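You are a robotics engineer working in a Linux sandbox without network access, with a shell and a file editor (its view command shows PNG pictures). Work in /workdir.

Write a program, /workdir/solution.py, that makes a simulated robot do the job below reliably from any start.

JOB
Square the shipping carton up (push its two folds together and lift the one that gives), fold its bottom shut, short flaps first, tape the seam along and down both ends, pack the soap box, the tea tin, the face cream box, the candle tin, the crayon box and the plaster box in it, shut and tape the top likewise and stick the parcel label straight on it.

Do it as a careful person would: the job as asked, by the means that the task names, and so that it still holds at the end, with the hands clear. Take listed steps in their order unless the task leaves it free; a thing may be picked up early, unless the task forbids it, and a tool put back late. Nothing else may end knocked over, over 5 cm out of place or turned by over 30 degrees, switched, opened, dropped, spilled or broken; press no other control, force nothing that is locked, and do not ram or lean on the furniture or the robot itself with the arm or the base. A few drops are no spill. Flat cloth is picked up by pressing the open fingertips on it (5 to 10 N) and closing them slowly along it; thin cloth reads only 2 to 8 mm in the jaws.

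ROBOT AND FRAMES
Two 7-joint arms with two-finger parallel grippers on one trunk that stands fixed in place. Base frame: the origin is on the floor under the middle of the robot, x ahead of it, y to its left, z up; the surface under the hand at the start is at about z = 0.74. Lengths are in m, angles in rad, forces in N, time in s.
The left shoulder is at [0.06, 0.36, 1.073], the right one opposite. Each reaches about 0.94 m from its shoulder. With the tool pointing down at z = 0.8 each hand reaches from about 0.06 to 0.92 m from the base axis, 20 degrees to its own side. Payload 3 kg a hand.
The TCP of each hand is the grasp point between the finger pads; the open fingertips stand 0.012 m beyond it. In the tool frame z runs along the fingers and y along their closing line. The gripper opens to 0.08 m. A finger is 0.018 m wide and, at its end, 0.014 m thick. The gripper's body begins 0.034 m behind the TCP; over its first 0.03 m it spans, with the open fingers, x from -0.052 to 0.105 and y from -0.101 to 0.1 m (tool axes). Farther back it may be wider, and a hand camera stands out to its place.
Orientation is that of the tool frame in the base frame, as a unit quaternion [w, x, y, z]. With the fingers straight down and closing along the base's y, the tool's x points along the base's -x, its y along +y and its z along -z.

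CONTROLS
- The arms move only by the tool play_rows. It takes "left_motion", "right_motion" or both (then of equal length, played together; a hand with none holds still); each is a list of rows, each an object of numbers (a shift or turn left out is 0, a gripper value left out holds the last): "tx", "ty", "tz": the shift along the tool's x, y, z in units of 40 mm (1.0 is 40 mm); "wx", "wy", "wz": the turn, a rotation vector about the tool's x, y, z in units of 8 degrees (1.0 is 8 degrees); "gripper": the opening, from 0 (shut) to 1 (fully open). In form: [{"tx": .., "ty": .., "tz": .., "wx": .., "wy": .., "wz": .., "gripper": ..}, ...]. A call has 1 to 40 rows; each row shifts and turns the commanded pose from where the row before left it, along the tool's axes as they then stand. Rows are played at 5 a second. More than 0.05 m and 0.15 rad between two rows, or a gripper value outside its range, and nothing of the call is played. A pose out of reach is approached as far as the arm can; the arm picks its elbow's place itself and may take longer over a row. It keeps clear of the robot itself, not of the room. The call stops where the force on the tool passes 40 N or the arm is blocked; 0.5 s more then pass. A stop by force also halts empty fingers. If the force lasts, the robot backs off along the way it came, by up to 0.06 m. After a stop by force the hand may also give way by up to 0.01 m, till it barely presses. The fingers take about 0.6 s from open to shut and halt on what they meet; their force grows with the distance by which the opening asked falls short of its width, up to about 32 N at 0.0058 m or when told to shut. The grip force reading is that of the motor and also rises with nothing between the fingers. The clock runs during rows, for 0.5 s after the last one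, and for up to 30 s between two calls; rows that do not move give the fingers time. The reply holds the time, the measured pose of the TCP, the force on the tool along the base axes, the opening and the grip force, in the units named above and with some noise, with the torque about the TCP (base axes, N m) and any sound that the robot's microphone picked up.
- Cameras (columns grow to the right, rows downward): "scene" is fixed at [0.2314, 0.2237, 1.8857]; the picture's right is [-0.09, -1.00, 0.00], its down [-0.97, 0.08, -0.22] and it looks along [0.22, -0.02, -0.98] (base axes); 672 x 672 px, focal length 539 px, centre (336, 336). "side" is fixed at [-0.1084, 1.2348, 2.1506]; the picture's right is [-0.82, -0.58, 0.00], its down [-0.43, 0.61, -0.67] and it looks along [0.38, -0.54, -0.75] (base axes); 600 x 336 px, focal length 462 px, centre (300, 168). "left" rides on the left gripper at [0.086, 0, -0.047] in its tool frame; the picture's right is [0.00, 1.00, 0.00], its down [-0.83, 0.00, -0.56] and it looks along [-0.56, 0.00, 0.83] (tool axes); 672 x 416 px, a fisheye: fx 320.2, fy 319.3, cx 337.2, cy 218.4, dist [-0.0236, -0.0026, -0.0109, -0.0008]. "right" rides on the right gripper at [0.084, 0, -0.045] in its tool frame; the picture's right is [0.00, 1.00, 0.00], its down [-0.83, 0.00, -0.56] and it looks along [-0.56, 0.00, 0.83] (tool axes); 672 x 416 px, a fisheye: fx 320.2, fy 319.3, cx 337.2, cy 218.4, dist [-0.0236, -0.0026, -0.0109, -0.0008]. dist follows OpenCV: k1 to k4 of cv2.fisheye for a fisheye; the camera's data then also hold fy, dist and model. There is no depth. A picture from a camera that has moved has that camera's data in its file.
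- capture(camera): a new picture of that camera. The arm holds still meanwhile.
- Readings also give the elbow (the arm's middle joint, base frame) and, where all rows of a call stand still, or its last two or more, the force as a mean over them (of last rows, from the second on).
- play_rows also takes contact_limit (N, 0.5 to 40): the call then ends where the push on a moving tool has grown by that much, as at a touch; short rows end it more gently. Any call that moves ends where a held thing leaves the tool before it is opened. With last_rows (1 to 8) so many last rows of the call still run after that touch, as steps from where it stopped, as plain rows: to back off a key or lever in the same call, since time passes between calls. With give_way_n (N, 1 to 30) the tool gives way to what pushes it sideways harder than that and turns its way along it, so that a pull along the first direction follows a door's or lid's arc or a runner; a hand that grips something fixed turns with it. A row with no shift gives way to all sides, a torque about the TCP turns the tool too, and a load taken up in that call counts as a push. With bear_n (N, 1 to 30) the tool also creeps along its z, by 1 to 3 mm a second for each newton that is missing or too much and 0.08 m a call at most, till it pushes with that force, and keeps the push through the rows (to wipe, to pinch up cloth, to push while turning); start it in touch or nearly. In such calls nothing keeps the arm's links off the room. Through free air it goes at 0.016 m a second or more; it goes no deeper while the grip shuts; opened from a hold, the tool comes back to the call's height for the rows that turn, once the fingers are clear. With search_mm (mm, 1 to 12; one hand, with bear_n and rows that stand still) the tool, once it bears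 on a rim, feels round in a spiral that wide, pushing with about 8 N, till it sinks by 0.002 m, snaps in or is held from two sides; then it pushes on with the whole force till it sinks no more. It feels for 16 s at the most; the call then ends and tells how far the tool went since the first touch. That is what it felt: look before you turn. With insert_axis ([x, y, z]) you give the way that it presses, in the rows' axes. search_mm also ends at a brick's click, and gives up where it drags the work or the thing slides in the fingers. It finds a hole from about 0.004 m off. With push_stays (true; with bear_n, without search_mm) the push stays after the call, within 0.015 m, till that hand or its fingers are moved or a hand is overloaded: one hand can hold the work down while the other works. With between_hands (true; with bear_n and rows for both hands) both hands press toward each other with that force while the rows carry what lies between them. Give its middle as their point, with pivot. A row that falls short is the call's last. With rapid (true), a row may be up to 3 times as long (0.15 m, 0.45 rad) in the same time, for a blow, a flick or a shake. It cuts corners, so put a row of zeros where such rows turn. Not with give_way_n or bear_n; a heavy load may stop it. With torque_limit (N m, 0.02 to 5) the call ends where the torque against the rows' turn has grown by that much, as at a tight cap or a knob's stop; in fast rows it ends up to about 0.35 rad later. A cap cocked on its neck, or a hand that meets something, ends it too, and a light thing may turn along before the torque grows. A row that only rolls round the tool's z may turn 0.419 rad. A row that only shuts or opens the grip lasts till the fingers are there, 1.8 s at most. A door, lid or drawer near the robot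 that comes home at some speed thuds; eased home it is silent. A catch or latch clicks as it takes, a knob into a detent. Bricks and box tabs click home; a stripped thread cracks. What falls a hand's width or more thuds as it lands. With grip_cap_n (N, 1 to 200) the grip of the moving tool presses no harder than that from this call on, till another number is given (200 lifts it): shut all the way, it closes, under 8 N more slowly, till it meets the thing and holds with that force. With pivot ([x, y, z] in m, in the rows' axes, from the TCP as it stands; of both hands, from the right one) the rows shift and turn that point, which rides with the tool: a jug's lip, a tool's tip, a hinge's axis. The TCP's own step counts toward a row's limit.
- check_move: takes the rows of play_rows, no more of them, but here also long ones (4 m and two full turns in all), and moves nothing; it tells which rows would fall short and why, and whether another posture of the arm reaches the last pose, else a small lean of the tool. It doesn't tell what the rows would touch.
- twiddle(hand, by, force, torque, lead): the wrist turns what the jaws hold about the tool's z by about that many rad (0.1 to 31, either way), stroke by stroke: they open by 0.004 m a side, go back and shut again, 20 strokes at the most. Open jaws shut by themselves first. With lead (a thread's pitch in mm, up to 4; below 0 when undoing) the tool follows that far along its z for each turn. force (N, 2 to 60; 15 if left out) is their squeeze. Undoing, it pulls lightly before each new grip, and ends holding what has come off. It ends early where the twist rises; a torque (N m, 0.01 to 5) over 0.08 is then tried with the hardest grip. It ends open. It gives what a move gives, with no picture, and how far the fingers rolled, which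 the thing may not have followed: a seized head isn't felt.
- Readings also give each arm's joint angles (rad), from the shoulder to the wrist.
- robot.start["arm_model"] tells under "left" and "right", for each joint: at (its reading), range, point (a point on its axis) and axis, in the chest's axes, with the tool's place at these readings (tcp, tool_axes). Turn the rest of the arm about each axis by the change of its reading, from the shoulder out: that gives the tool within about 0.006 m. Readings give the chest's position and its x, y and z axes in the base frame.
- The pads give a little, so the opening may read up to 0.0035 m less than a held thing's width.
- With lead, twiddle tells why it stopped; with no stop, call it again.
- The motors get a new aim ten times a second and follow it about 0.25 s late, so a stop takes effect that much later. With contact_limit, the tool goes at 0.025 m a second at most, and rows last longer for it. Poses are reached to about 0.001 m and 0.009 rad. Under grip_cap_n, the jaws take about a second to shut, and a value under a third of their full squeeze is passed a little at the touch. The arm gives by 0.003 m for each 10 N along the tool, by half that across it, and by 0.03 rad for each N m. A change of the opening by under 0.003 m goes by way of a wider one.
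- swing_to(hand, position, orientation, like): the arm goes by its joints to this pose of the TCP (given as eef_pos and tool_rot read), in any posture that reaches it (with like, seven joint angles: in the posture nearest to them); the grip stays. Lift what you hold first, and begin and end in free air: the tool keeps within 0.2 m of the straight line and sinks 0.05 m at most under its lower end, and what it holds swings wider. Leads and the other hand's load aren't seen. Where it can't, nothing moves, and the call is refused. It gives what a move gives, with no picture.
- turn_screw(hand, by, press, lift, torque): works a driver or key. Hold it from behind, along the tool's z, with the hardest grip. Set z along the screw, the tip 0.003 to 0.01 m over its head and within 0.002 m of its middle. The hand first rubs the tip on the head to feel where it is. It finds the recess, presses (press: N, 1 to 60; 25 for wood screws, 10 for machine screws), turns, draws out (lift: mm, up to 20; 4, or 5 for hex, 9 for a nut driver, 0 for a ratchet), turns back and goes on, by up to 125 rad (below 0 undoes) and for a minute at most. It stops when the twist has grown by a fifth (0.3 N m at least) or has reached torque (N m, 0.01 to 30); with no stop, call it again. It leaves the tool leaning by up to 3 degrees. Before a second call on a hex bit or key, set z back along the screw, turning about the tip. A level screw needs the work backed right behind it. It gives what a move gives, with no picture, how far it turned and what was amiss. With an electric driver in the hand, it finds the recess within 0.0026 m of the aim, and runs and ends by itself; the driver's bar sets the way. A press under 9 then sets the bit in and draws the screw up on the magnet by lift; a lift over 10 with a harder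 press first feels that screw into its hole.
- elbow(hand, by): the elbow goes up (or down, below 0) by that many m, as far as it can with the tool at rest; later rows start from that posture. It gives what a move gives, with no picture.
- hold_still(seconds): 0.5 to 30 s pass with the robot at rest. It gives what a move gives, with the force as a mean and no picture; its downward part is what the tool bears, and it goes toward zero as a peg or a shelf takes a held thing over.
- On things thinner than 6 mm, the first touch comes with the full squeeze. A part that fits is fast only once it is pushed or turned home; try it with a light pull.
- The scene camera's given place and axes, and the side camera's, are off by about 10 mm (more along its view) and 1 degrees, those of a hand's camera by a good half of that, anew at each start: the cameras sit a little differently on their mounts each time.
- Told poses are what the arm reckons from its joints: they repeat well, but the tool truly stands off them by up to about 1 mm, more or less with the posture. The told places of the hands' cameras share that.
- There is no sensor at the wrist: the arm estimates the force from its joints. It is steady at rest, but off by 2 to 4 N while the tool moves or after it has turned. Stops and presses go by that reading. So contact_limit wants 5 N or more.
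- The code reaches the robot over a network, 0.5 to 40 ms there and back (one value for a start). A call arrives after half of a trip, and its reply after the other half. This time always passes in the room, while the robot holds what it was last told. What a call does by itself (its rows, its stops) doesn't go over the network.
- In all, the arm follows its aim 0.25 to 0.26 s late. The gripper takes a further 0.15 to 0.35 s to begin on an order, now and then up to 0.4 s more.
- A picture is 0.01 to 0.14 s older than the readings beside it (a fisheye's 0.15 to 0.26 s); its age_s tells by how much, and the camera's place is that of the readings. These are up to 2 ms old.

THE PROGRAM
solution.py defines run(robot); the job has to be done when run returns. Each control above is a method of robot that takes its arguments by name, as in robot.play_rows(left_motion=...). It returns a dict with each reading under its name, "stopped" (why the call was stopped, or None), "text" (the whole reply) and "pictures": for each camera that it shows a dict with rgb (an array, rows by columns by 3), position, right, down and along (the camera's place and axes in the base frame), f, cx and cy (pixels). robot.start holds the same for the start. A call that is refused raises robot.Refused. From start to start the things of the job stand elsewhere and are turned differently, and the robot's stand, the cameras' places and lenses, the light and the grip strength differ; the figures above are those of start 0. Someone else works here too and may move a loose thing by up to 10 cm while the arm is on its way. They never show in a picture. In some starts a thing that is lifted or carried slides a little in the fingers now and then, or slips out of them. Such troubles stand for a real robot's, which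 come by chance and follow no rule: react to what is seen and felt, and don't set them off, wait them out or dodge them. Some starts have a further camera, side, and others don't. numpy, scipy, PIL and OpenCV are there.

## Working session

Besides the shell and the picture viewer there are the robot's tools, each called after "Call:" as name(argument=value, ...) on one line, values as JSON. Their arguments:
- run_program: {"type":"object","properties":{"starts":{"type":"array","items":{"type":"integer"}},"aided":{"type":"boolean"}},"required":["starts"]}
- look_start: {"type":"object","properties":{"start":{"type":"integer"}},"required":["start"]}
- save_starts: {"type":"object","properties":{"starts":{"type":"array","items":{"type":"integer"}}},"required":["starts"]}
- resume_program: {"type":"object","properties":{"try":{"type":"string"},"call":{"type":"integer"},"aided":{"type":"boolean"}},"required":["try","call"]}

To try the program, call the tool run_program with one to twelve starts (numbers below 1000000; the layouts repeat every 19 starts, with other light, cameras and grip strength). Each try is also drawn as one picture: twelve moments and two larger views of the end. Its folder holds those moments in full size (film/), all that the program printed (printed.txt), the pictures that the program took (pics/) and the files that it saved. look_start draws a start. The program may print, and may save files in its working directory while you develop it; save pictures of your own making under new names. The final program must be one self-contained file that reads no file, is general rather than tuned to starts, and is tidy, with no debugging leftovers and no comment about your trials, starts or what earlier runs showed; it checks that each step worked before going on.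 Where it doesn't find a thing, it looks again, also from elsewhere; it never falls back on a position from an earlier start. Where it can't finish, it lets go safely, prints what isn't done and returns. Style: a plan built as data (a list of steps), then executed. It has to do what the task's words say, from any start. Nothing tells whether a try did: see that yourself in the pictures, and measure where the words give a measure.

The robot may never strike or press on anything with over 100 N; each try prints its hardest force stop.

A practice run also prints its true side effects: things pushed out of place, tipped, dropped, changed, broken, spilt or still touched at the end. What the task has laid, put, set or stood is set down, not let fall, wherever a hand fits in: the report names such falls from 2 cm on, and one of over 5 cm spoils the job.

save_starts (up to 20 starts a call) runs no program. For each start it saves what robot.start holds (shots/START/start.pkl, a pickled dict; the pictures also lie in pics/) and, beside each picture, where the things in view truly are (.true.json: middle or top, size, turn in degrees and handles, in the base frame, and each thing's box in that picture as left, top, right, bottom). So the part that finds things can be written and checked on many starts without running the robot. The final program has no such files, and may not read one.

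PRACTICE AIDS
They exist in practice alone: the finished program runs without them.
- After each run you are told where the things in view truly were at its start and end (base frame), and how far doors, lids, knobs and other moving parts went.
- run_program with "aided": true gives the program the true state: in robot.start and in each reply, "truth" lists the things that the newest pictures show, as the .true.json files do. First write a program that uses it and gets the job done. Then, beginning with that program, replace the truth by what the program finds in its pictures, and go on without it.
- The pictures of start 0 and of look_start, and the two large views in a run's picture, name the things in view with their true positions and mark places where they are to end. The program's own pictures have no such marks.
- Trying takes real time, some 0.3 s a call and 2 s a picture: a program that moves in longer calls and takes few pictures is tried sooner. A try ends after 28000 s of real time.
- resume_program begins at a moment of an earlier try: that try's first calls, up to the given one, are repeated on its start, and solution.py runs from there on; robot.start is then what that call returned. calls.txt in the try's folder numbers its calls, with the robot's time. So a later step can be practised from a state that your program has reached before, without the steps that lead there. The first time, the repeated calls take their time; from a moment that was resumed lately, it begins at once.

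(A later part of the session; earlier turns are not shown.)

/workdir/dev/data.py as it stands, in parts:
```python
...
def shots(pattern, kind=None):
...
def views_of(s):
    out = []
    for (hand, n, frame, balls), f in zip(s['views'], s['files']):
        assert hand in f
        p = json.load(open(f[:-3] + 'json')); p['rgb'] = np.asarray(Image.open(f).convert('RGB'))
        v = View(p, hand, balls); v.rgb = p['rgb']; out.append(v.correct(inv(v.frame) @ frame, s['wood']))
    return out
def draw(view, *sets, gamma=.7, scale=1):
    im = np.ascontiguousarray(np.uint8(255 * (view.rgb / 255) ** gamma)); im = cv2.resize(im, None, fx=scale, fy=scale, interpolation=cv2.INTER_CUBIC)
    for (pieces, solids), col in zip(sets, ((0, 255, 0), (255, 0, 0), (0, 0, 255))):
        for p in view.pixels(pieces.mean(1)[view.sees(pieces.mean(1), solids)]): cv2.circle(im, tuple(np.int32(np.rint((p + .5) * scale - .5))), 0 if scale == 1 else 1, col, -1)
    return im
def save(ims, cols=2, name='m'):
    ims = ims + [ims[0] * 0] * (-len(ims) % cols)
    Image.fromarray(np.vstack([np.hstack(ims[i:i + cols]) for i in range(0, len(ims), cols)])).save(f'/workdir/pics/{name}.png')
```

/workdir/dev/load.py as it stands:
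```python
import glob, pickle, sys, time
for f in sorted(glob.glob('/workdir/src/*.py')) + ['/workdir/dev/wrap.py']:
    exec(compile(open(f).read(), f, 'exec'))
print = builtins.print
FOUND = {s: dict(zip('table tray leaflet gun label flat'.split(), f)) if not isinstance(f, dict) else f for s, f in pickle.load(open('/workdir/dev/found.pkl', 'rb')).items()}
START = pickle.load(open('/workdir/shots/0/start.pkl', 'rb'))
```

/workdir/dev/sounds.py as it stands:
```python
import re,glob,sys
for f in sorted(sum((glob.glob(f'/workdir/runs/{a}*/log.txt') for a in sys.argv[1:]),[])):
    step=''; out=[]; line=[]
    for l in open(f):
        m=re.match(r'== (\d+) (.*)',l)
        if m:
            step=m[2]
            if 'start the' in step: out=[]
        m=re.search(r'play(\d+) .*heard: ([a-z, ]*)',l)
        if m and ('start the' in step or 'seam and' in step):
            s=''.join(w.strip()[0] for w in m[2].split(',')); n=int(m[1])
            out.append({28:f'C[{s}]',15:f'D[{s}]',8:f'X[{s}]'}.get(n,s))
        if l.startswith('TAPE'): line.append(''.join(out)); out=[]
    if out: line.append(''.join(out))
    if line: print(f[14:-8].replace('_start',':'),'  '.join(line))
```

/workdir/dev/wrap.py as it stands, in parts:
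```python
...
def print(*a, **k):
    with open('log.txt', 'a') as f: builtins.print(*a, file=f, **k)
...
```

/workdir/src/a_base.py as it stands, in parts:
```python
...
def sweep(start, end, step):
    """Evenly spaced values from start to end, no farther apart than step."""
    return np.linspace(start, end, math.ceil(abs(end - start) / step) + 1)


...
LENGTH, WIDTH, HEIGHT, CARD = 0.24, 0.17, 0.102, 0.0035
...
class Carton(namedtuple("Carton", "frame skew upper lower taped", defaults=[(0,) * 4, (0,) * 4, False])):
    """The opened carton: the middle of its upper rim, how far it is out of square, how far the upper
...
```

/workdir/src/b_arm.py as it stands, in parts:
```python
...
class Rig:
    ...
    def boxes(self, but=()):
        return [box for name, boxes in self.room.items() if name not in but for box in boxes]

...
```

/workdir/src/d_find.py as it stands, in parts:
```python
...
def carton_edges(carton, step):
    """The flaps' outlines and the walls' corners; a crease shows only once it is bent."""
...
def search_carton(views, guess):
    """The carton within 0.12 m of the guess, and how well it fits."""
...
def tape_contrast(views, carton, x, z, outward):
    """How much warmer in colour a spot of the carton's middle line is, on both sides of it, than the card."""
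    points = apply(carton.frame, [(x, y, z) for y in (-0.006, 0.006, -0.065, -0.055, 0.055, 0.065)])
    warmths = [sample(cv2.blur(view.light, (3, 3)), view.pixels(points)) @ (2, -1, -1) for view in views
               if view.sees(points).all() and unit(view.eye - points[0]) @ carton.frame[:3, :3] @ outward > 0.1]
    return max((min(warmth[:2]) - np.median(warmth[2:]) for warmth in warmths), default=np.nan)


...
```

```bash
cd /workdir; sed -n 1,260p src/d_find.py
```

```text
def around(frame, reach):
    return {"low": frame[:2, 3] - reach, "high": frame[:2, 3] + reach}


def table_area(table):
    return {"low": apply(table, (-0.03, -TABLE_WIDTH, 0))[:2], "high": apply(table, (TABLE_DEPTH, 0.02, 0))[:2]}


def find_table(top):
    """The frame at the table's near left corner."""
    wood = top.colour("wood")

    def rise(profile):
        return np.convolve(profile, [1] * 8 + [-1] * 8, "same")

    ahead = rise(wood[np.abs(top.ys) < 0.4].mean(0))[top.xs < 0.6]
    aside = rise(wood[:, np.abs(top.xs - 0.6) < 0.15].mean(1))
    sides = np.interp(top.ys - TABLE_WIDTH, top.ys, aside) - aside
    return shift(top.xs[ahead.argmax()], top.ys[np.where(top.ys > 0.35, sides, 0).argmax()], TABLE)


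def find_tray(views, places):
    middle = pose(np.mean([place[:3, 3] for place in places], axis=0))
    inner, outer = oblong(-0.16, -0.095, 0.16, 0.095), oblong(-0.18, -0.115, 0.18, 0.115)
    frame, _ = TopView(views, TRAY_FLOOR, **around(middle, 0.22)).find_patches(
        [("wood", -3, inner), ("wood", 2, outer), ("grey", 0.5, inner), *((item.colour, 4, inner) for item in ITEMS)],
        range(0, 180, 4))
    return frame


def find_leaflet(top):
    """The middle of the leaflet's foot, with x pointing under it."""
    frame, score = top.find_patches([("grey", 1, oblong(0, -0.21, 0.02, 0.21)),
                                     ("white", 0.5, oblong(0, -0.21, 0.15, 0.21)),
                                     ("wood", 1, oblong(-0.02, -0.21, 0, 0.21))], range(-30, 31, 2))
    return frame if score > 1.5 else None


GUN_EDGES = np.concatenate([outline(disc(ROLL, ROLL_RADIUS)), outline(disc(ROLL, CORE_RADIUS)),
                            *(line((-0.06, y, z), (0.055, y, z), 0.003)
                              for y in (-0.011, 0.011) for z in (-0.017, 0.017)),
                            line((-0.06, -0.011, 0.017), (-0.06, 0.011, 0.017), 0.002)])
GUN_SOLIDS = [Box(pose(), (-0.06, -0.011, -0.017), (0.06, 0.011, 0.017)),
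              Box(pose(ROLL), (-0.04, -0.04, -0.048), (0.04, 0.04, 0))]


def find_gun(views, **area):
    top = TopView(views, GUN_HEIGHT + 0.02, **area)
    frame, score = top.find_patches([("blue", 1, disc(ROLL, CORE_RADIUS)), ("orange", 2, disc(ROLL, ROLL_RADIUS)),
                                     ("orange", -1, disc(ROLL, CORE_RADIUS)),
                                     ("blue", 1, oblong(-0.06, -0.011, 0.06, 0.011))], range(0, 360, 4))
    if score < 1.6:
        return None
    frame[2, 3] = GUN_HEIGHT
    return fit_frame(views, frame, GUN_EDGES, GUN_SOLIDS)[0]


def handle_spots(grown):
    ring = outline(oblong(-0.017 - grown, -0.011 - grown, 0.017 + grown, 0.011 + grown), 0.018)[:, 0, ::-1]
    return np.concatenate([ring + x * X for x in np.linspace(-0.06 - 2 * grown, 0.045, 5)])


def roll_spots(grown):
    """Round the roll's upper face, and round that half of its lower face which the gun's plate leaves uncovered."""
    upper, lower = (disc((ROLL + grown * Z) * (1, 1, side), ROLL_RADIUS + grown) for side in (1, -1))
    return np.concatenate([upper[::2], lower[:19:2]])


def gun_likeness(space, frames):
    """For each frame, how far a gun there has its colours, and its surroundings have not."""
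    def share(colour, spots):
        return space.colour(colour, spots @ frames[:, :3, :3].transpose(0, 2, 1) + frames[:, None, :3, 3]).mean(1)

    handle = share("blue", handle_spots(-0.003)) - 0.7 * share("blue", handle_spots(0.004))
    roll = share("orange", roll_spots(-0.005)) - 0.7 * share("orange", roll_spots(0.006))
    core = share("blue", np.concatenate([disc(ROLL, 0.03)[::4], disc(ROLL * (1, 1, -1), 0.03)[5:14:2]]))
    roller = share("orange", ROLLER + oblong(-0.018, 0, 0.018, 0.01)[:, ::-1])
    return handle * (roll + 0.5 * core + 0.3 * roller)


def breed_guns(space, frames, chance, first, last):
    """Varies the best frames by ever less; returns the best of all."""
    for reach in np.geomspace(first, last, 12):
        young = frames[chance.choice(min(len(frames), 12), 250)]
        young[:, :3, :3] = young[:, :3, :3] @ Rotation.from_rotvec(chance.normal(0, 15 * reach, (250, 3))).as_matrix()
        young[:, :3, 3] += chance.normal(0, reach, (250, 3)) * chance.random((250, 1))
        frames = np.concatenate([frames, young])
        frames = frames[np.argsort(-gun_likeness(space, frames))[:12]]
    return frames[0]


def find_fallen_gun(space, low, high):
    """The gun however it lies: poses that point from blue spots to orange ones are bred to ever better ones."""
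    chance = np.random.default_rng(0)
    spots = chance.uniform((*low, TABLE), (*high, TABLE + 0.3), (700, 700, 3))
    blue, orange = (spots.reshape(-1, 3)[np.argsort(-space.colour(colour, spots), None)[chance.choice(count, 6000)]]
                    for colour, count in (("blue", 300), ("orange", 600)))
    frames = np.array([pose(a) @ axes(b - a, chance.normal(size=3)) @ axes(-X, Z)
                       for a, b in zip(blue, orange) if 0.06 < norm(b - a) < 0.22] + [pose()])
    gun = breed_guns(space, frames, chance, 0.015, 0.003)
    for angles, reach in (((0, 90, 180, 270), 0.008), ((0, -35, 35), 0.003)):
        rolled = [gun @ turn(unit(ROLL * (1, 1, 0)), angle) for angle in angles]
        frames = np.array([breed_guns(space, frame[None], chance, reach, 0.0005) for frame in rolled])
        likeness = gun_likeness(space, frames)
        gun = frames[likeness.argmax()]
    if abs(gun[2, 2]) > cos(20) and gun[2, 3] < GUN_HEIGHT + 0.011:
        gun = level(*gun[:2, 3], GUN_HEIGHT - 0.005 * (gun[2, 2] < 0), yaw_of(gun)) @ turn(X, 180 * (gun[2, 2] < 0))
    return gun if likeness.max() > 0.1 else None


def find_label(views, z=FEEDER_TOP, raised=False, **area):
    """The label's middle, with x along it and pointing away from the robot.  Its near end may be raised."""
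    a, b = LABEL_LENGTH / 2, LABEL_WIDTH / 2
    paper, surroundings = oblong(-a, -b, a, b), oblong(-a - 0.014, -b - 0.014, a + 0.014, b + 0.014)
    feeder = [("dark", 0.5, oblong(-0.03, y, 0.08, y + 0.016)) for y in (-0.058, 0.042) if z == FEEDER_TOP]
    colour, least = ("white", 1.2) if feeder else ("grey", 0.35)
    frame, score = TopView(views, z, **area).find_patches(
        [(colour, 2, paper), (colour, -1.7, surroundings), *feeder], range(-90, 90, 6))
    edges = outline(paper, 0.003)
    if raised:
        edges = edges[edges[:, 0, 0] > -0.008]
        frame = fit_frame(views, frame, edges, reach=0.016, angle=15)[0]
    frame, quality = fit_frame(views, frame, edges, reach=0.008)
    return frame if score > least and quality > 0.3 else None


def flat_edges():
    """The flat carton from above, in the frame of the long wall that lies on the table."""
    left, joint, right = -LENGTH / 2, WIDTH - LENGTH / 2, WIDTH + LENGTH / 2
    pieces = []
    for flaps, a, b, z in ((SHORT, left, joint, 0.007), (LONG, joint, right, FLAT_TOP)):
        crease = HEIGHT / 2 + flaps.height
        edge = crease + flaps.length
        pieces += [line((a, y, z), (b, y, FLAT_TOP)) for y in (-edge, -crease, crease, edge)]
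        pieces += [line((a, -edge, z), (a, edge, z)), line((b, -edge, FLAT_TOP), (b, edge, FLAT_TOP))]
    return np.concatenate(pieces)


def find_flat(views, yaws=(-75, 105), **area):
    """The flat carton, turned by less than a right angle from one of these yaws."""
    top, edges = TopView(views, TABLE + 0.011, cell=0.003, **area), flat_edges()
    frames = [lifted(top.find_edges(edges, yaw + sweep(-90, 90, 2))[0], TABLE - top.z) for yaw in yaws]
    frame, quality = max((fit_frame(views, frame, edges, reach=0.008, angle=2.5) for frame in frames), key=quality_of)
    return frame if quality > 0.2 else None


def flap_edges(panel, step, crease, end):
    """A flap's two sides and, if asked for, its crease and its free end."""
    frame, half, length = panel
    faces = [oblong(-half, 0, half, length, z) for z in ((-CARD / 2, CARD / 2) if step < 0.02 else (0,))]
    return np.concatenate([apply(frame @ turn(X, 90), line(corners[k - 1], corners[k], step))
                           for corners in faces for k, shows in enumerate((True, crease, True, end)) if shows])


def carton_edges(carton, step):
    """The flaps' outlines and the walls' corners; a crease shows only once it is bent."""
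    panels = list(carton.panels())
    flaps = zip(panels[1::3] + panels[2::3], [*carton.upper, *carton.lower], [carton.taped] * 4 + [False] * 4)
    return np.concatenate([flap_edges(panel, step, abs(angle) > 15, not taped) for panel, angle, taped in flaps]
                          + [apply(frame, line((x, 0, 0), (x, 0, length), step))
                             for frame, half, length in panels[::3] for x in (-half, half)])


def fit_carton(views, carton, spans, step, rounds):
    def moved(x, y, yaw, skew=carton.skew):
        rise = abs(carton.frame[2, 1]) * LONG.hinge * (cos(skew) - cos(carton.skew))  # if it lies on its side
        frame = pose(carton.frame[:3, 3] + (x, y, rise), turn(Z, yaw)[:3, :3] @ carton.frame[:3, :3])
        return carton._replace(frame=frame, skew=skew)

    def model(*values):
        return carton_edges(moved(*values), step), moved(*values).boxes()

    values, quality = fit(views, model, (0, 0, 0, carton.skew)[:len(spans)], spans, rounds)
    return moved(*values), quality


def fit_flaps(views, carton):
    """The angle of each upper flap at which most of its outline shows."""
    upper = list(carton.upper)

    def support(k, angle):
        bent = carton._replace(upper=upper[:k] + [angle] + upper[k + 1:])
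        pieces = flap_edges(list(bent.panels())[3 * k + 1], 0.008, False, angle < 88 or not carton.taped)
        edges = np.concatenate([view.along(pieces[view.sees(pieces.mean(1), bent.boxes())]) for view in views])
        return (edges.sum() + 4) / (len(edges) + 20) - min(abs(angle - carton.upper[k]) / 200, 0.17)

    for k in (2, 3, 0, 1):
        if k < 2 and min(upper[2:]) > 70:
            return carton._replace(upper=(90,) * 4)
        upper[k] = max(range(-90, 91, 2), key=lambda angle: support(k, angle))
    return carton._replace(upper=upper, taped=False)


def search_carton(views, guess):
    """The carton within 0.12 m of the guess, and how well it fits."""
    def merit(fitted):
        return quality_of(fitted) - 0.5 * apart(fitted[0].frame, guess.frame)[0]

    offsets = itertools.product(sweep(-0.1, 0.1, 0.05), repeat=2)
    rough = [fit_carton(views, guess._replace(frame=shift(*by) @ guess.frame), (0.03, 0.03, 12), 0.025, (1,))
             for by in offsets]
    carton, _ = max((fit_carton(views, start, (0.012, 0.012, 4, 8), 0.012, (1, 0.4))
                     for start, _ in sorted(rough, key=merit)[-4:]), key=merit)
    if carton.frame[2, 2] > 0.5:
        carton = fit_flaps(views, carton)
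    return fit_carton(views, carton, (0.004, 0.004, 1.5, 2), 0.008, (1, 0.35, 0.12))


def find_carton(views, *guesses):
    return max((None, 0.33), *(search_carton(views, guess) for guess in guesses), key=quality_of)[0]


def tape_contrast(views, carton, x, z, outward):
    """How much warmer in colour a spot of the carton's middle line is, on both sides of it, than the card."""
    points = apply(carton.frame, [(x, y, z) for y in (-0.006, 0.006, -0.065, -0.055, 0.055, 0.065)])
    warmths = [sample(cv2.blur(view.light, (3, 3)), view.pixels(points)) @ (2, -1, -1) for view in views
               if view.sees(points).all() and unit(view.eye - points[0]) @ carton.frame[:3, :3] @ outward > 0.1]
    return max((min(warmth[:2]) - np.median(warmth[2:]) for warmth in warmths), default=np.nan)


def untaped(views, carton):
    """The names of the parts of the upper seam that are seen to be bare."""
    end = LENGTH / 2 + CARD
    parts = {"seam": [(x, CARD / 2, Z) for x in sweep(-0.11, 0.11, 0.02)],
             "near end": [(-end, z, -X) for z in sweep(-0.01, -0.026, 0.004)],
             "far end": [(end, z, X) for z in sweep(-0.01, -0.026, 0.004)]}
    return [name for name, spots in parts.items()
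            if sum(tape_contrast(views, carton, *spot) < 0.15 for spot in spots) > 1]


def item_edges(item):
    a, b, height = vec(*item.size) * (0.5, 0.5, 1)
    if item.shape == "lying tin":
        return np.concatenate([outline(apply(turn(X, 90), disc(vec(0, a, z), a))) for z in (-b, b)])
    foot = disc(vec(0, 0, 0), a) if item.shape == "tin" else oblong(-a, -b, a, b)
    uprights = [line(corner, corner + height * Z) for corner in foot if item.shape == "box"]
    return np.concatenate([outline(foot), outline(foot + height * Z), *uprights])


def fit_item(item, views, place, reach=0.01, neighbours=()):
    half = vec(*item.size) / 2
    core = half * {"box": 1, "tin": (0.8, 0.8, 1), "lying tin": (0.8, 1, 0.8)}[item.shape]
    solids = [Box(shift(z=half[2]), -core, core), *(Box(inv(place) @ n.frame, -n.half, n.half) for n in neighbours)]
    place, quality = fit_frame(views, place, item_edges(item), solids, reach, 10)
    return item._replace(place=place), quality


def unmoved(item, views, neighbours):
    """True if the item's edges fit its place, and no place nearby much better."""
    here, nearby = (fit_item(item, views, item.place, reach, neighbours) for reach in (0.003, 0.02))
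    if apart(nearby[0].place, item.place)[0] < 0.007:
        return quality_of(nearby) > 0.25
    return quality_of(here) > max(0.85 * quality_of(nearby), 0.3)


def find_item(restings, views, **area):
    """The item in its place: on the patch of its colour, and on the side, that its edges fit best."""
    fits = [(None, 0.4)]
```

```bash
cd /workdir; cat dev/data.py | head -70; cat > /tmp/t1.py <<'E'
exec(open('/workdir/dev/data.py').read())
S=[s for s in shots('086_start1016','carton') if s['step']==13]
print(len(S))
for s in S:
    v=views_of(s)
    a=s['args']; g=Carton(*a[0]); t=Carton(*a[1])
    print(len(v), 'guess',g.upper,g.taped,'truth',np.round(t.upper),t.taped)
    for G in [g]+[Carton(*x) for x in a[2:]]:
        c,q=search_carton(v[-2:],G)
        print('   ',np.round(G.upper),G.taped,'->',c.upper,c.taped,round(q,3))
E
python3 /tmp/t1.py; ls runs/086_start1016 runs/086_start1016/pics | head -60
```

```text
"""recorded views with truth"""
exec(open('/workdir/dev/load.py').read())
import json, os
from PIL import Image
exec(open('/workdir/dev/aid.py').read().split('def record(')[0]); exec('def true_fallen(' + open('/workdir/dev/aid.py').read().split('def true_fallen(')[1].split('\n#END')[0])
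def shots(pattern, kind=None):
    for d in sorted(glob.glob('/workdir/runs/' + pattern)):
        if not os.path.exists(d + '/shots.pkl'): continue
        pics = [p for p in sorted(glob.glob(d + '/pics/*.png'), key=lambda p: int(os.path.basename(p).split('_')[0])) if '/000_' not in p]
        S = pickle.load(open(d + '/shots.pkl', 'rb'))
        ok = lambda o: all(v[1] + o <= len(pics) and v[0] in pics[v[1] - 1 + o] and norm(json.load(open(pics[v[1] - 1 + o][:-3] + 'json'))['position'] - v[2][:3, 3]) < .025 for s in S for v in s['views'])
        off = next((o for o in (0, 1, 2) if ok(o)), None)
        if off is None: continue
        for k, s in enumerate(S):
            if kind and s['kind'] != kind: continue
            s['name'] = f"{os.path.basename(d).replace('start', '')}:{k} step {s['step']}"; s['files'] = [pics[v[1] - 1 + off] for v in s['views']]
            yield s
def views_of(s):
    out = []
    for (hand, n, frame, balls), f in zip(s['views'], s['files']):
        assert hand in f
        p = json.load(open(f[:-3] + 'json')); p['rgb'] = np.asarray(Image.open(f).convert('RGB'))
        v = View(p, hand, balls); v.rgb = p['rgb']; out.append(v.correct(inv(v.frame) @ frame, s['wood']))
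    return out
def draw(view, *sets, gamma=.7, scale=1):
    im = np.ascontiguousarray(np.uint8(255 * (view.rgb / 255) ** gamma)); im = cv2.resize(im, None, fx=scale, fy=scale, interpolation=cv2.INTER_CUBIC)
    for (pieces, solids), col in zip(sets, ((0, 255, 0), (255, 0, 0), (0, 0, 255))):
        for p in view.pixels(pieces.mean(1)[view.sees(pieces.mean(1), solids)]): cv2.circle(im, tuple(np.int32(np.rint((p + .5) * scale - .5))), 0 if scale == 1 else 1, col, -1)
    return im
def save(ims, cols=2, name='m'):
    ims = ims + [ims[0] * 0] * (-len(ims) % cols)
    Image.fromarray(np.vstack([np.hstack(ims[i:i + cols]) for i in range(0, len(ims), cols)])).save(f'/workdir/pics/{name}.png')
11
2 guess (90, 90, 90, 90) True truth [90. 90. 90. 90.] False
    [90 90 90 90] True -> (90, 90, 90, 90) True 0.513
    [70 70 50 50] False -> [90, 88, 56, 74] False 0.529
2 guess [90, 88, 56, 74] False truth [90. 90. 90. 90.] False
    [90 88 56 74] False -> [90, 88, 56, 76] False 0.523
    [70 70 50 50] False -> [90, 86, 56, 76] False 0.52
2 guess (90, 90, 90, 90) True truth [90. 90. 90. 90.] False
    [90 90 90 90] True -> (90, 90, 90, 90) True 0.532
    [70 70 50 50] False -> [90, 88, 56, 74] False 0.536
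2 guess [90, 88, 56, 74] False truth [90. 90. 90. 90.] False
    [90 88 56 74] False -> [90, 88, 56, 76] False 0.532
    [70 70 50 50] False -> [90, 88, 56, 76] False 0.533
2 guess (90, 90, 90, 90) True truth [90. 90. 90. 90.] False
    [90 90 90 90] True -> (90, 90, 90, 90) True 0.52
    [70 70 50 50] False -> [90, 88, 56, 74] False 0.521
2 guess [90, 88, 56, 74] False truth [90. 90. 90. 90.] False
    [90 88 56 74] False -> [90, 88, 56, 76] False 0.522
    [70 70 50 50] False -> [90, 88, 56, 74] False 0.528
2 guess (90, 90, 90, 90) True truth [90. 90. 90. 90.] False
    [90 90 90 90] True -> (90, 90, 90, 90) True 0.515
    [70 70 50 50] False -> [90, 88, 56, 76] False 0.518
2 guess [90, 88, 56, 76] False truth [90. 90. 90. 90.] False
    [90 88 56 76] False -> [90, 88, 56, 76] False 0.52
    [70 70 50 50] False -> [90, 86, 56, 74] False 0.524
2 guess (90, 90, 90, 90) True truth [90. 90. 90. 90.] False
    [90 90 90 90] True -> (90, 90, 90, 90) True 0.511
    [70 70 50 50] False -> [90, 88, 56, 74] False 0.515
2 guess [90, 88, 56, 74] False truth [90. 90. 90. 90.] False
    [90 88 56 74] False -> [90, 88, 56, 74] False 0.511
    [70 70 50 50] False -> [84, 88, 56, 74] False 0.502
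2 guess (90, 90, 90, 90) True truth [90. 90. 90. 90.] False
    [90 90 90 90] True -> (90, 90, 90, 90) True 0.532
    [70 70 50 50] False -> [84, 88, 56, 74] False 0.511
runs/086_start1016:
calls.txt
film
film.png
log.txt
pics
printed.txt
shots.pkl
solution.py
states.pkl

runs/086_start1016/pics:
000_left.json
000_left.png
000_right.json
000_right.png
000_scene.json
000_scene.png
000_side.json
000_side.png
003_left.json
003_left.png
004_right.json
004_right.png
008_left.json
008_left.png
009_right.json
009_right.png
012_left.json
012_left.png
013_right.json
013_right.png
017_left.json
017_left.png
018_right.json
018_right.png
021_left.json
021_left.png
022_right.json
022_right.png
026_left.json
026_left.png
027_right.json
027_right.png
035_left.json
035_left.png
036_right.json
036_right.png
062_left.json
062_left.png
063_right.json
063_right.png
084_left.json
084_left.png
085_right.json
085_right.png
099_left.json
099_left.png
100_right.json
100_right.png
```

```bash
cd /workdir; cat > /tmp/t1.py <<'E'
exec(open('/workdir/dev/data.py').read())
S=[s for s in shots('086_start1016','carton') if s['step']==13]
s=S[0]; v=views_of(s); a=s['args']
c,q=search_carton(v,Carton(*a[2]))
save([draw(x) for x in v]+[draw(x,(carton_edges(c,.004),c.boxes())) for x in v])
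E
python3 /tmp/t1.py; grep -n "otherwise\|taped" src/h_job.py
```

```text
47:        self.otherwise = []  # other ways in which the carton may stand
109:    def expect(self, carton, *otherwise):
110:        self.carton, self.otherwise, self.rig.room["carton"] = carton, otherwise, carton.boxes()
123:            carton = find_carton(seen[-2:], self.carton, *self.otherwise)
136:        sprung = self.carton._replace(upper=np.minimum(self.carton.upper, (70, 70, 50, 50)), taped=False)
137:        self.expect(self.carton, sprung, *self.otherwise[-4:])
430:        if self.carton.taped and self.carton.frame[2, 2] > 0.5:
432:        if self.carton.taped:
758:        self.expect(self.carton._replace(taped=True))
778:        if not self.carton.taped:
783:        gaps = untaped(self.eyes.snap(), self.carton)
1095:    print("Not done: " + "; ".join(undone) if undone else "The parcel is packed, taped and labelled.")
```

View /workdir/pics/m.png

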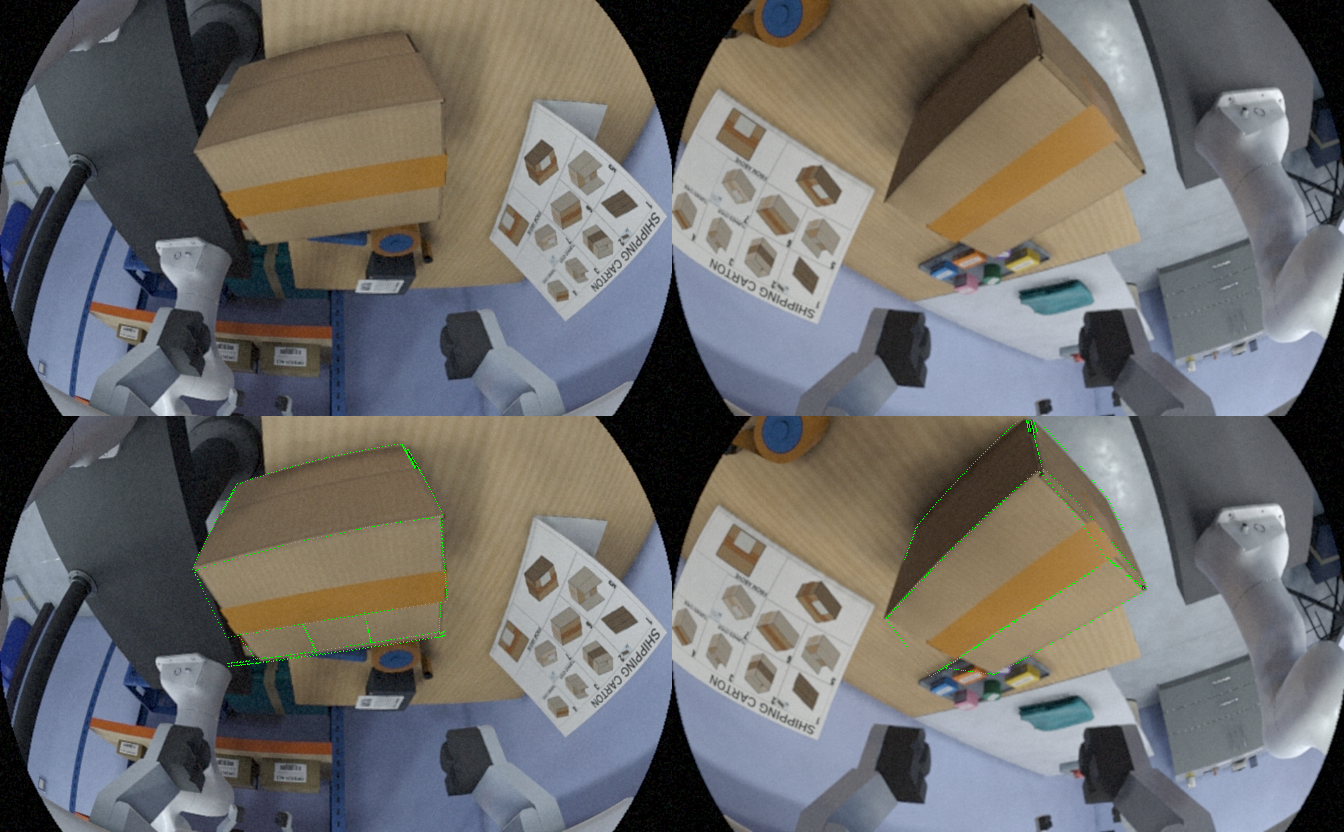

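```bash
cd /workdir; nproc; cat > /tmp/t2.py <<'E'
exec(open('/workdir/dev/data.py').read())
from multiprocessing import Pool
S=[]
for pat in ('07*','08*','06*'):
  for s in shots(pat,'carton'):
    if s['args'][1] is None: continue
    t=Carton(*s['args'][1])
    if s['step'] in (13,33) and Carton(*s['args'][0]).taped and pat=='08*': S.append(s)
    elif s['step'] in (6,7,8,9,10,11,12,13,26,27,28,29,30,31,32,33) and 20<min(t.upper[2:])<80 and len(s['views'])==2: S.append(s)
print(len(S))
def f(k):
    s=S[k]; v=views_of(s)[-2:]; g=Carton(*s['args'][0])._replace(upper=(90,)*4,taped=True); t=Carton(*s['args'][1])
    a,qa=search_carton(v,g); b,qb=search_carton(v,g._replace(upper=(70,70,50,50),taped=False))
    shut=a._replace(upper=(90,)*4,taped=True)
    con=[tape_contrast(v,shut,x,CARD/2,Z) for x in sweep(-.11,.11,.02)]
    return f"{s['name']} true {np.round(t.upper)} | {a.upper} {a.taped} {qa:.3f} | {b.upper} {qb:.3f} d {qa-qb:.3f} con {np.round(np.nanmin(con),2)} {np.round(np.nanmedian(con),2)}"
with Pool(4) as p:
    for r in p.map(f,range(len(S))): print(r)
E
time timeout 300 python3 /tmp/t2.py
```

```text
2
93
072_71:19 step 9 true [88. 88. 53. 53.] | [88, 90, 54, 52] False 0.601 | [90, 88, 54, 52] 0.594 d 0.008 con 0.01 0.14
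076_71:3 step 9 true [88. 88. 53. 53.] | [90, 88, 54, 54] False 0.587 | [90, 88, 54, 54] 0.591 d -0.005 con 0.01 0.13
076_71:6 step 9 true [88. 88. 53. 53.] | [90, 90, 54, 52] False 0.592 | [90, 88, 54, 54] 0.595 d -0.003 con 0.01 0.13
076_71:9 step 9 true [88. 88. 53. 53.] | [90, 90, 54, 52] False 0.584 | [90, 88, 52, 54] 0.572 d 0.012 con 0.0 0.14
076_71:13 step 9 true [88. 88. 53. 53.] | [90, 90, 54, 52] False 0.592 | [90, 90, 54, 54] 0.586 d 0.006 con 0.01 0.14
076_71:15 step 8 true [88. 88. 53. 53.] | [88, 90, 54, 52] False 0.588 | [90, 90, 54, 54] 0.587 d 0.001 con 0.0 0.15
082_1007:18 step 13 true [90. 90. 90. 90.] | (90, 90, 90, 90) True 0.550 | [86, 88, 54, 50] 0.440 d 0.110 con 0.99 1.1
082_1007:56 step 29 true [88. 88. 53. 53.] | [88, 90, 54, 54] False 0.610 | [90, 90, 52, 52] 0.592 d 0.017 con 0.01 0.12
082_1007:60 step 29 true [88. 88. 53. 53.] | [82, 88, 70, 50] False 0.387 | [90, 90, 54, 52] 0.585 d -0.197 con 0.01 0.1
082_1007:62 step 28 true [88. 88. 53. 53.] | [90, 88, 54, 88] False 0.443 | [90, 90, 52, 52] 0.570 d -0.126 con 0.02 0.14
082_1007:63 step 27 true [88. 88. 53. 53.] | [90, 88, 54, 52] False 0.576 | [90, 90, 54, 52] 0.585 d -0.009 con 0.03 0.09
082_1007:64 step 27 true [88. 88. 53. 53.] | [90, 88, 56, 52] False 0.578 | [90, 90, 52, 52] 0.595 d -0.017 con 0.03 0.11
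082_1007:68 step 33 true [90. 90. 90. 90.] | (90, 90, 90, 90) True 0.451 | [90, 88, 70, 76] 0.443 d 0.008 con 0.99 1.08
082_1009:19 step 9 true [88. 88. 53. 53.] | [88, 88, 52, 54] False 0.596 | [88, 88, 52, 52] 0.592 d 0.004 con -0.01 0.23
082_1009:23 step 9 true [88. 88. 53. 53.] | [90, 90, 52, 54] False 0.569 | [88, 90, 52, 54] 0.575 d -0.006 con 0.01 0.23
082_1009:25 step 8 true [88. 88. 53. 53.] | [90, 90, 52, 54] False 0.568 | [88, 90, 52, 54] 0.575 d -0.007 con -0.01 0.29
082_1009:29 step 13 true [90. 90. 90. 90.] | (90, 90, 90, 90) True 0.507 | [2, 84, 74, 68] 0.431 d 0.077 con 1.01 1.11
082_1009:64 step 28 true [88. 88. 53. 46.] | [88, 90, 52, 48] False 0.552 | [86, 82, 54, 46] 0.523 d 0.029 con 0.06 0.13
082_1009:65 step 28 true [88. 88. 52. 46.] | [90, 90, 54, 46] False 0.554 | [88, 90, 52, 46] 0.567 d -0.013 con 0.01 0.11
082_1009:69 step 33 true [90. 90. 90. 90.] | (90, 90, 90, 90) True 0.469 | [90, 44, 74, 56] 0.365 d 0.104 con 0.98 1.06
082_1010:18 step 13 true [90. 90. 90. 90.] | (90, 90, 90, 90) True 0.518 | (90, 90, 90, 90) 0.412 d 0.106 con 1.04 1.13
082_1010:65 step 33 true [90. 90. 90. 90.] | (90, 90, 90, 90) True 0.483 | [90, 88, 74, 68] 0.440 d 0.043 con 1.06 1.1
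082_1011:18 step 13 true [90. 90. 90. 90.] | (90, 90, 90, 90) True 0.526 | [88, 84, 74, 66] 0.490 d 0.036 con 1.02 1.13
082_1012:18 step 13 true [90. 90. 90. 90.] | (90, 90, 90, 90) True 0.550 | (90, 90, 90, 90) 0.440 d 0.110 con 0.99 1.08
082_1012:20 step 13 true [90. 90. 90. 90.] | (90, 90, 90, 90) True 0.545 | [90, 44, 68, 76] 0.463 d 0.081 con 1.0 1.09
082_1012:24 step 13 true [90. 90. 90. 90.] | (90, 90, 90, 90) True 0.555 | (90, 90, 90, 90) 0.446 d 0.109 con 1.01 1.09
082_1012:65 step 33 true [90. 90. 90. 90.] | (90, 90, 90, 90) True 0.509 | (90, 90, 90, 90) 0.389 d 0.120 con 1.0 1.07
082_1012:67 step 33 true [90. 90. 90. 90.] | (90, 90, 90, 90) True 0.516 | (90, 90, 90, 90) 0.395 d 0.121 con 0.98 1.05
082_1012:71 step 33 true [90. 90. 90. 90.] | (90, 90, 90, 90) True 0.488 | (90, 90, 90, 90) 0.380 d 0.108 con 1.01 1.07
082_1013:18 step 13 true [90. 90. 90. 90.] | (90, 90, 90, 90) True 0.493 | [86, 86, 56, 78] 0.474 d 0.019 con 0.99 1.1
082_1013:65 step 33 true [90. 90. 90. 90.] | (90, 90, 90, 90) True 0.438 | [90, 90, 58, 78] 0.429 d 0.010 con 1.01 1.09
082_1014:23 step 9 true [88. 88. 53. 53.] | [88, 90, 52, 50] False 0.555 | [90, 86, 52, 52] 0.589 d -0.034 con 0.02 0.1
082_1014:26 step 9 true [88. 88. 53. 53.] | [90, 90, 52, 52] False 0.584 | [90, 88, 52, 52] 0.583 d 0.001 con 0.0 0.15
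082_1014:29 step 9 true [88. 88. 53. 53.] | [88, 90, 52, 50] False 0.549 | [90, 86, 52, 52] 0.585 d -0.036 con 0.0 0.14
082_1014:32 step 9 true [88. 88. 53. 53.] | [90, 90, 52, 52] False 0.606 | [90, 88, 52, 52] 0.613 d -0.007 con -0.0 0.11
082_1014:35 step 9 true [88. 88. 53. 53.] | [90, 90, 52, 50] False 0.577 | [90, 88, 52, 52] 0.597 d -0.020 con -0.02 0.14
082_1014:38 step 9 true [88. 88. 53. 53.] | [90, 88, 52, 52] False 0.591 | [90, 88, 52, 52] 0.599 d -0.008 con -0.02 0.14
082_1014:39 step 9 true [88. 88. 53. 53.] | [88, 90, 52, 52] False 0.595 | [90, 88, 52, 52] 0.600 d -0.004 con -0.01 0.12
082_1014:42 step 9 true [88. 88. 53. 53.] | [90, 88, 52, 52] False 0.583 | [90, 88, 52, 52] 0.585 d -0.002 con 0.0 0.18
082_1014:45 step 9 true [88. 88. 53. 53.] | [90, 90, 52, 52] False 0.583 | [90, 88, 52, 52] 0.585 d -0.002 con 0.0 0.1
082_1014:48 step 9 true [88. 88. 53. 53.] | [90, 88, 52, 52] False 0.595 | [90, 88, 52, 52] 0.599 d -0.004 con 0.0 0.12
082_1014:51 step 9 true [88. 88. 53. 53.] | [90, 90, 52, 52] False 0.604 | [90, 88, 52, 52] 0.601 d 0.002 con -0.01 0.08
082_1014:54 step 9 true [88. 88. 53. 53.] | [90, 88, 52, 50] False 0.565 | [90, 88, 52, 52] 0.588 d -0.024 con -0.01 0.08
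082_1014:57 step 9 true [88. 88. 53. 53.] | [90, 90, 52, 52] False 0.575 | [90, 88, 52, 52] 0.581 d -0.006 con -0.02 0.12
082_1014:60 step 9 true [88. 88. 53. 53.] | [88, 90, 52, 52] False 0.588 | [90, 88, 52, 52] 0.595 d -0.006 con -0.0 0.13
082_1014:63 step 9 true [88. 88. 53. 53.] | [88, 88, 52, 50] False 0.571 | [90, 88, 52, 52] 0.593 d -0.022 con 0.0 0.14
082_1014:66 step 9 true [88. 88. 53. 53.] | [88, 90, 52, 50] False 0.565 | [90, 88, 52, 52] 0.579 d -0.014 con 0.03 0.14
082_1014:68 step 8 true [88. 88. 53. 53.] | [90, 90, 52, 50] False 0.564 | [90, 90, 52, 52] 0.575 d -0.011 con -0.03 0.12
082_1014:71 step 9 true [88. 88. 53. 53.] | [90, 88, 52, 52] False 0.606 | [90, 88, 52, 52] 0.605 d 0.001 con -0.0 0.12
082_68:18 step 13 true [90. 90. 90. 90.] | (90, 90, 90, 90) True 0.544 | [90, 48, 70, 76] 0.468 d 0.076 con 1.01 1.07
082_68:55 step 33 true [90. 90. 90. 90.] | (90, 90, 90, 90) True 0.490 | [8, 90, 70, 78] 0.430 d 0.061 con 0.96 1.03
085_1012:2 step 13 true [90. 90. 90. 90.] | (90, 90, 90, 90) True 0.543 | (90, 90, 90, 90) 0.436 d 0.107 con 1.0 1.08
086_1015:18 step 13 true [90. 90. 90. 90.] | (90, 90, 90, 90) True 0.545 | [90, 88, 70, 76] 0.505 d 0.040 con 1.0 1.09
086_1015:55 step 33 true [90. 90. 90. 90.] | (90, 90, 90, 90) True 0.439 | [88, 82, 70, 52] 0.368 d 0.071 con 0.99 1.11
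086_1016:18 step 13 true [90. 90. 90. 90.] | (90, 90, 90, 90) True 0.513 | [90, 88, 56, 74] 0.529 d -0.016 con 1.0 1.07
086_1016:23 step 13 true [90. 90. 90. 90.] | (90, 90, 90, 90) True 0.532 | [90, 88, 56, 74] 0.536 d -0.004 con 0.99 1.08
086_1016:28 step 13 true [90. 90. 90. 90.] | (90, 90, 90, 90) True 0.520 | [90, 88, 56, 74] 0.521 d -0.001 con 0.94 1.07
086_1016:33 step 13 true [90. 90. 90. 90.] | (90, 90, 90, 90) True 0.515 | [90, 88, 56, 76] 0.518 d -0.003 con 0.98 1.1
086_1016:38 step 13 true [90. 90. 90. 90.] | (90, 90, 90, 90) True 0.511 | [90, 88, 56, 74] 0.515 d -0.004 con 1.02 1.07
086_1016:43 step 13 true [90. 90. 90. 90.] | (90, 90, 90, 90) True 0.532 | [84, 88, 56, 74] 0.511 d 0.021 con 0.99 1.08
086_1016:80 step 33 true [90. 90. 90. 90.] | (90, 90, 90, 90) True 0.424 | [84, 86, 70, 50] 0.381 d 0.042 con 0.94 1.06
086_1017:18 step 13 true [90. 90. 90. 90.] | (90, 90, 90, 90) True 0.564 | [90, 88, 70, 76] 0.526 d 0.038 con 0.98 1.09
086_1017:55 step 33 true [90. 90. 90. 90.] | (90, 90, 90, 90) True 0.451 | [84, 90, 70, 76] 0.422 d 0.029 con 0.97 1.08
086_1018:18 step 13 true [90. 90. 90. 90.] | (90, 90, 90, 90) True 0.513 | [90, 88, 70, 76] 0.492 d 0.021 con 0.99 1.07
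086_1018:55 step 33 true [90. 90. 90. 90.] | (90, 90, 90, 90) True 0.479 | [86, 42, 70, 78] 0.386 d 0.093 con 0.97 1.03
086_1020:18 step 13 true [90. 90. 90. 90.] | (90, 90, 90, 90) True 0.532 | (90, 90, 90, 90) 0.430 d 0.102 con 0.99 1.07
086_1020:55 step 33 true [90. 62. 90. 90.] | (90, 90, 90, 90) True 0.515 | (90, 90, 90, 90) 0.393 d 0.122 con 1.0 1.01
086_1023:37 step 13 true [90. 90. 90. 90.] | (90, 90, 90, 90) True 0.539 | [90, 88, 56, 74] 0.503 d 0.036 con 1.0 1.09
086_1023:74 step 33 true [90. 90. 90. 90.] | (90, 90, 90, 90) True 0.485 | [90, 90, 70, 76] 0.461 d 0.024 con 0.99 1.08
086_1024:18 step 13 true [90. 90. 90. 90.] | (90, 90, 90, 90) True 0.521 | (90, 90, 90, 90) 0.419 d 0.102 con 1.02 1.1
086_1024:60 step 33 true [90. 90. 90. 90.] | (90, 90, 90, 90) True 0.485 | (90, 90, 90, 90) 0.364 d 0.121 con 1.0 1.07
086_1025:19 step 13 true [90. 90. 90. 90.] | (90, 90, 90, 90) True 0.521 | [90, 52, 58, 76] 0.449 d 0.073 con 0.99 1.05
086_1025:56 step 33 true [90. 90. 90. 90.] | (90, 90, 90, 90) True 0.442 | (90, 90, 90, 90) 0.317 d 0.125 con 0.96 1.06
064_45:56 step 26 true [87. 88. 52. 48.] | [90, 90, 54, 50] False 0.622 | [88, 90, 52, 50] 0.611 d 0.011 con -0.0 0.04
068_50:18 step 8 true [88. 88. 53. 53.] | [90, 90, 52, 54] False 0.633 | [90, 90, 52, 54] 0.633 d -0.000 con -0.01 0.14
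068_50:22 step 8 true [88. 88. 53. 53.] | [88, 88, 52, 54] False 0.614 | [90, 88, 52, 54] 0.616 d -0.002 con -0.03 0.17
068_50:24 step 7 true [88. 88. 53. 53.] | [88, 90, 54, 54] False 0.627 | [90, 90, 52, 54] 0.625 d 0.002 con 0.01 0.17
068_50:28 step 9 true [88. 88. 53. 53.] | [90, 90, 54, 54] False 0.608 | [88, 88, 52, 54] 0.613 d -0.005 con 0.0 0.14
068_50:36 step 9 true [88. 88. 53. 53.] | [90, 90, 56, 54] False 0.614 | [90, 90, 56, 54] 0.612 d 0.002 con 0.01 0.12
068_50:38 step 7 true [88. 88. 53. 53.] | [88, 88, 52, 54] False 0.625 | [90, 90, 54, 54] 0.618 d 0.007 con -0.01 0.12
068_52:18 step 8 true [88. 88. 53. 53.] | [88, 90, 56, 54] False 0.619 | [90, 88, 56, 54] 0.620 d -0.001 con 0.01 0.1
068_52:23 step 8 true [88. 88. 52. 52.] | [88, 90, 72, 54] False 0.554 | [88, 90, 54, 52] 0.580 d -0.025 con 0.03 0.05
068_52:27 step 8 true [88. 88. 52. 52.] | [88, 90, 70, 52] False 0.566 | [88, 90, 56, 52] 0.572 d -0.006 con 0.04 0.14
068_52:28 step 8 true [88. 88. 52. 52.] | [90, 90, 52, 52] False 0.589 | [-90, 88, 52, 52] 0.552 d 0.037 con 0.01 0.18
068_52:30 step 7 true [88. 88. 52. 52.] | [88, 86, 54, 52] False 0.590 | [-90, 88, 52, 52] 0.556 d 0.034 con 0.0 0.18
068_52:34 step 9 true [88. 88. 53. 53.] | [88, 90, 54, 54] False 0.610 | [-90, 88, 54, 52] 0.567 d 0.043 con -0.0 0.16
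068_52:43 step 9 true [88. 88. 53. 53.] | [90, 88, 54, 52] False 0.584 | [88, 90, 54, 52] 0.585 d -0.001 con 0.01 0.15
068_52:46 step 9 true [88. 88. 53. 53.] | [90, 88, 54, 52] False 0.596 | [88, 88, 54, 52] 0.591 d 0.005 con 0.01 0.18
068_53:19 step 8 true [88. 88. 53. 53.] | [90, 90, 54, 52] False 0.663 | [90, 88, 54, 52] 0.657 d 0.005 con 0.03 0.12
068_53:22 step 8 true [88. 88. 53. 53.] | [90, 90, 54, 52] False 0.649 | [90, 90, 52, 52] 0.641 d 0.008 con 0.01 0.13
068_53:31 step 8 true [88. 88. 53. 53.] | [88, 90, 54, 52] False 0.633 | [90, 90, 54, 52] 0.637 d -0.005 con -0.01 0.08
068_53:34 step 8 true [88. 88. 53. 53.] | [90, 90, 54, 52] False 0.636 | [90, 90, 54, 52] 0.636 d 0.000 con 0.01 0.09
068_53:36 step 7 true [88. 88. 53. 53.] | [88, 90, 54, 52] False 0.645 | [90, 90, 52, 52] 0.631 d 0.014 con 0.01 0.08
real	3m28.275s
user	6m38.732s
sys	0m2.865s
```

```bash
cd /workdir; python3 dev/sounds.py 086 | cut -c1-200 | head -50; grep "40 N" runs/086_start*/log.txt | cut -c1-260; cat dev/tapes.py | head -30
```

```text
086:1015 rrrrrrrrrX[s]  rsrsrrrrrrrrrsrX[s]
086:1016 rrrrrrrrrX[s]  rrrrrrrrrsrX[s]
086:1017 rrrrrrrrrX[s]  rsrsrrrrrrrrrsrX[s]
086:1018 rrrrrrrrrX[s]  rsrsrrrrrrrrrsrX[s]
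086:1020 rrrrrrrrrX[s]  rrrrrrrrrsrX[s]
086:1023 rrrrrrrrrrX[s]  rrrrrrrrrX[srs]
086:1024 rrrrrrrrrX[s]  rsrsrrrrrrrrrsrX[s]
086:1025 rrrrrrrrrX[s]  rsrsrrrrrrrrrsrX[s]
runs/086_start1023/log.txt:  #89 play18 t=180.3 L(0.462,0.308,0.757) F(0,2,1) o30.1 d(2,7,3) R(0.513,0.032,0.921) F(0,-3,1) o80.0 d(12,-40,2) | lw=69 C=484,171,742,-80,0 STOP stopped in row 17 (right hand): the force on the tool passed its limit at 40 N (the r
runs/086_start1023/log.txt:Trouble in the step 'square the carton up': stopped in row 17 (right hand): the force on the tool passed its limit at 40 N (the readings are from after the stop); the commanded pose is now the measured one
runs/086_start1023/log.txt:  #104 play15 t=206.0 L(0.458,0.308,0.754) F(-1,0,-2) o30.1 d(-3,18,0) R(0.532,-0.088,0.785) F(-1,1,-0) o79.7 | lw=10 STOP stopped in row 7 (left hand): the force on the tool passed its limit at 40 N (the readings are from after the 
runs/086_start1023/log.txt:  #497 play3 t=874.9 L(0.358,0.209,0.860) F(-2,-5,4) o79.8 d(16,-60,-82) | C=355,224,792,15,90 STOP stopped in row 1 (left hand): the force on the tool passed its limit at 40 N (the readings are from after the 
import re,glob,sys,math
for f in sorted(sum((glob.glob(f'/workdir/runs/{a}*/log.txt') for a in sys.argv[1:]),[])):
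    err=None; g=''; rows=[]; C=None; step=0
    for l in open(f):
        m=re.match(r'== (\d+) (.*)',l)
        if m: step=m[2]
        m=re.search(r'bluet@r=(\S+)',l)
        if m: g=m[1]
        m=re.search(r' C=(-?\d+),(-?\d+),\d+,(-?\d+)',l)
        if m: x,y,a=map(int,m.groups()); C=(x+87*math.sin(math.radians(a)),y-87*math.cos(math.radians(a)),(a+90)%180-90)
        if l.startswith('CARTON') and 'see that' in step:
            m=re.search(r'err \[\s*(\S+)\s+(\S+)\]',l); err=m and (int(float(m[1])),int(float(m[2]))); rows=[]
        m=re.search(r'play(\d+) t=\S+ R\((\S+?),(\S+?),(\S+?)\) F\((.*?)\) o(\S+) M(\S+)',l)
        if m and C and ('start the' in step and m[1] in('10',) and float(m[2])*1000-C[0]>200 or 'seam and' in step and m[1]=='15'):
            a=math.radians(C[2]); rel=(float(m[2])*1000-C[0])*math.cos(a)+(float(m[3])*1000-C[1])*math.sin(a)
            rows.append(f'{rel:.0f} z{m[4][2:]} o{m[6]} g{g.rsplit(",",3)[0]},{g.split(",")[3]}')
        if l.startswith('TAPE'):
            t=l.split()[-3:]; print(f[14:-8].replace('_start',':'),err,' | '.join(rows[-2:]),t[0][3:],t[2][:12])
```

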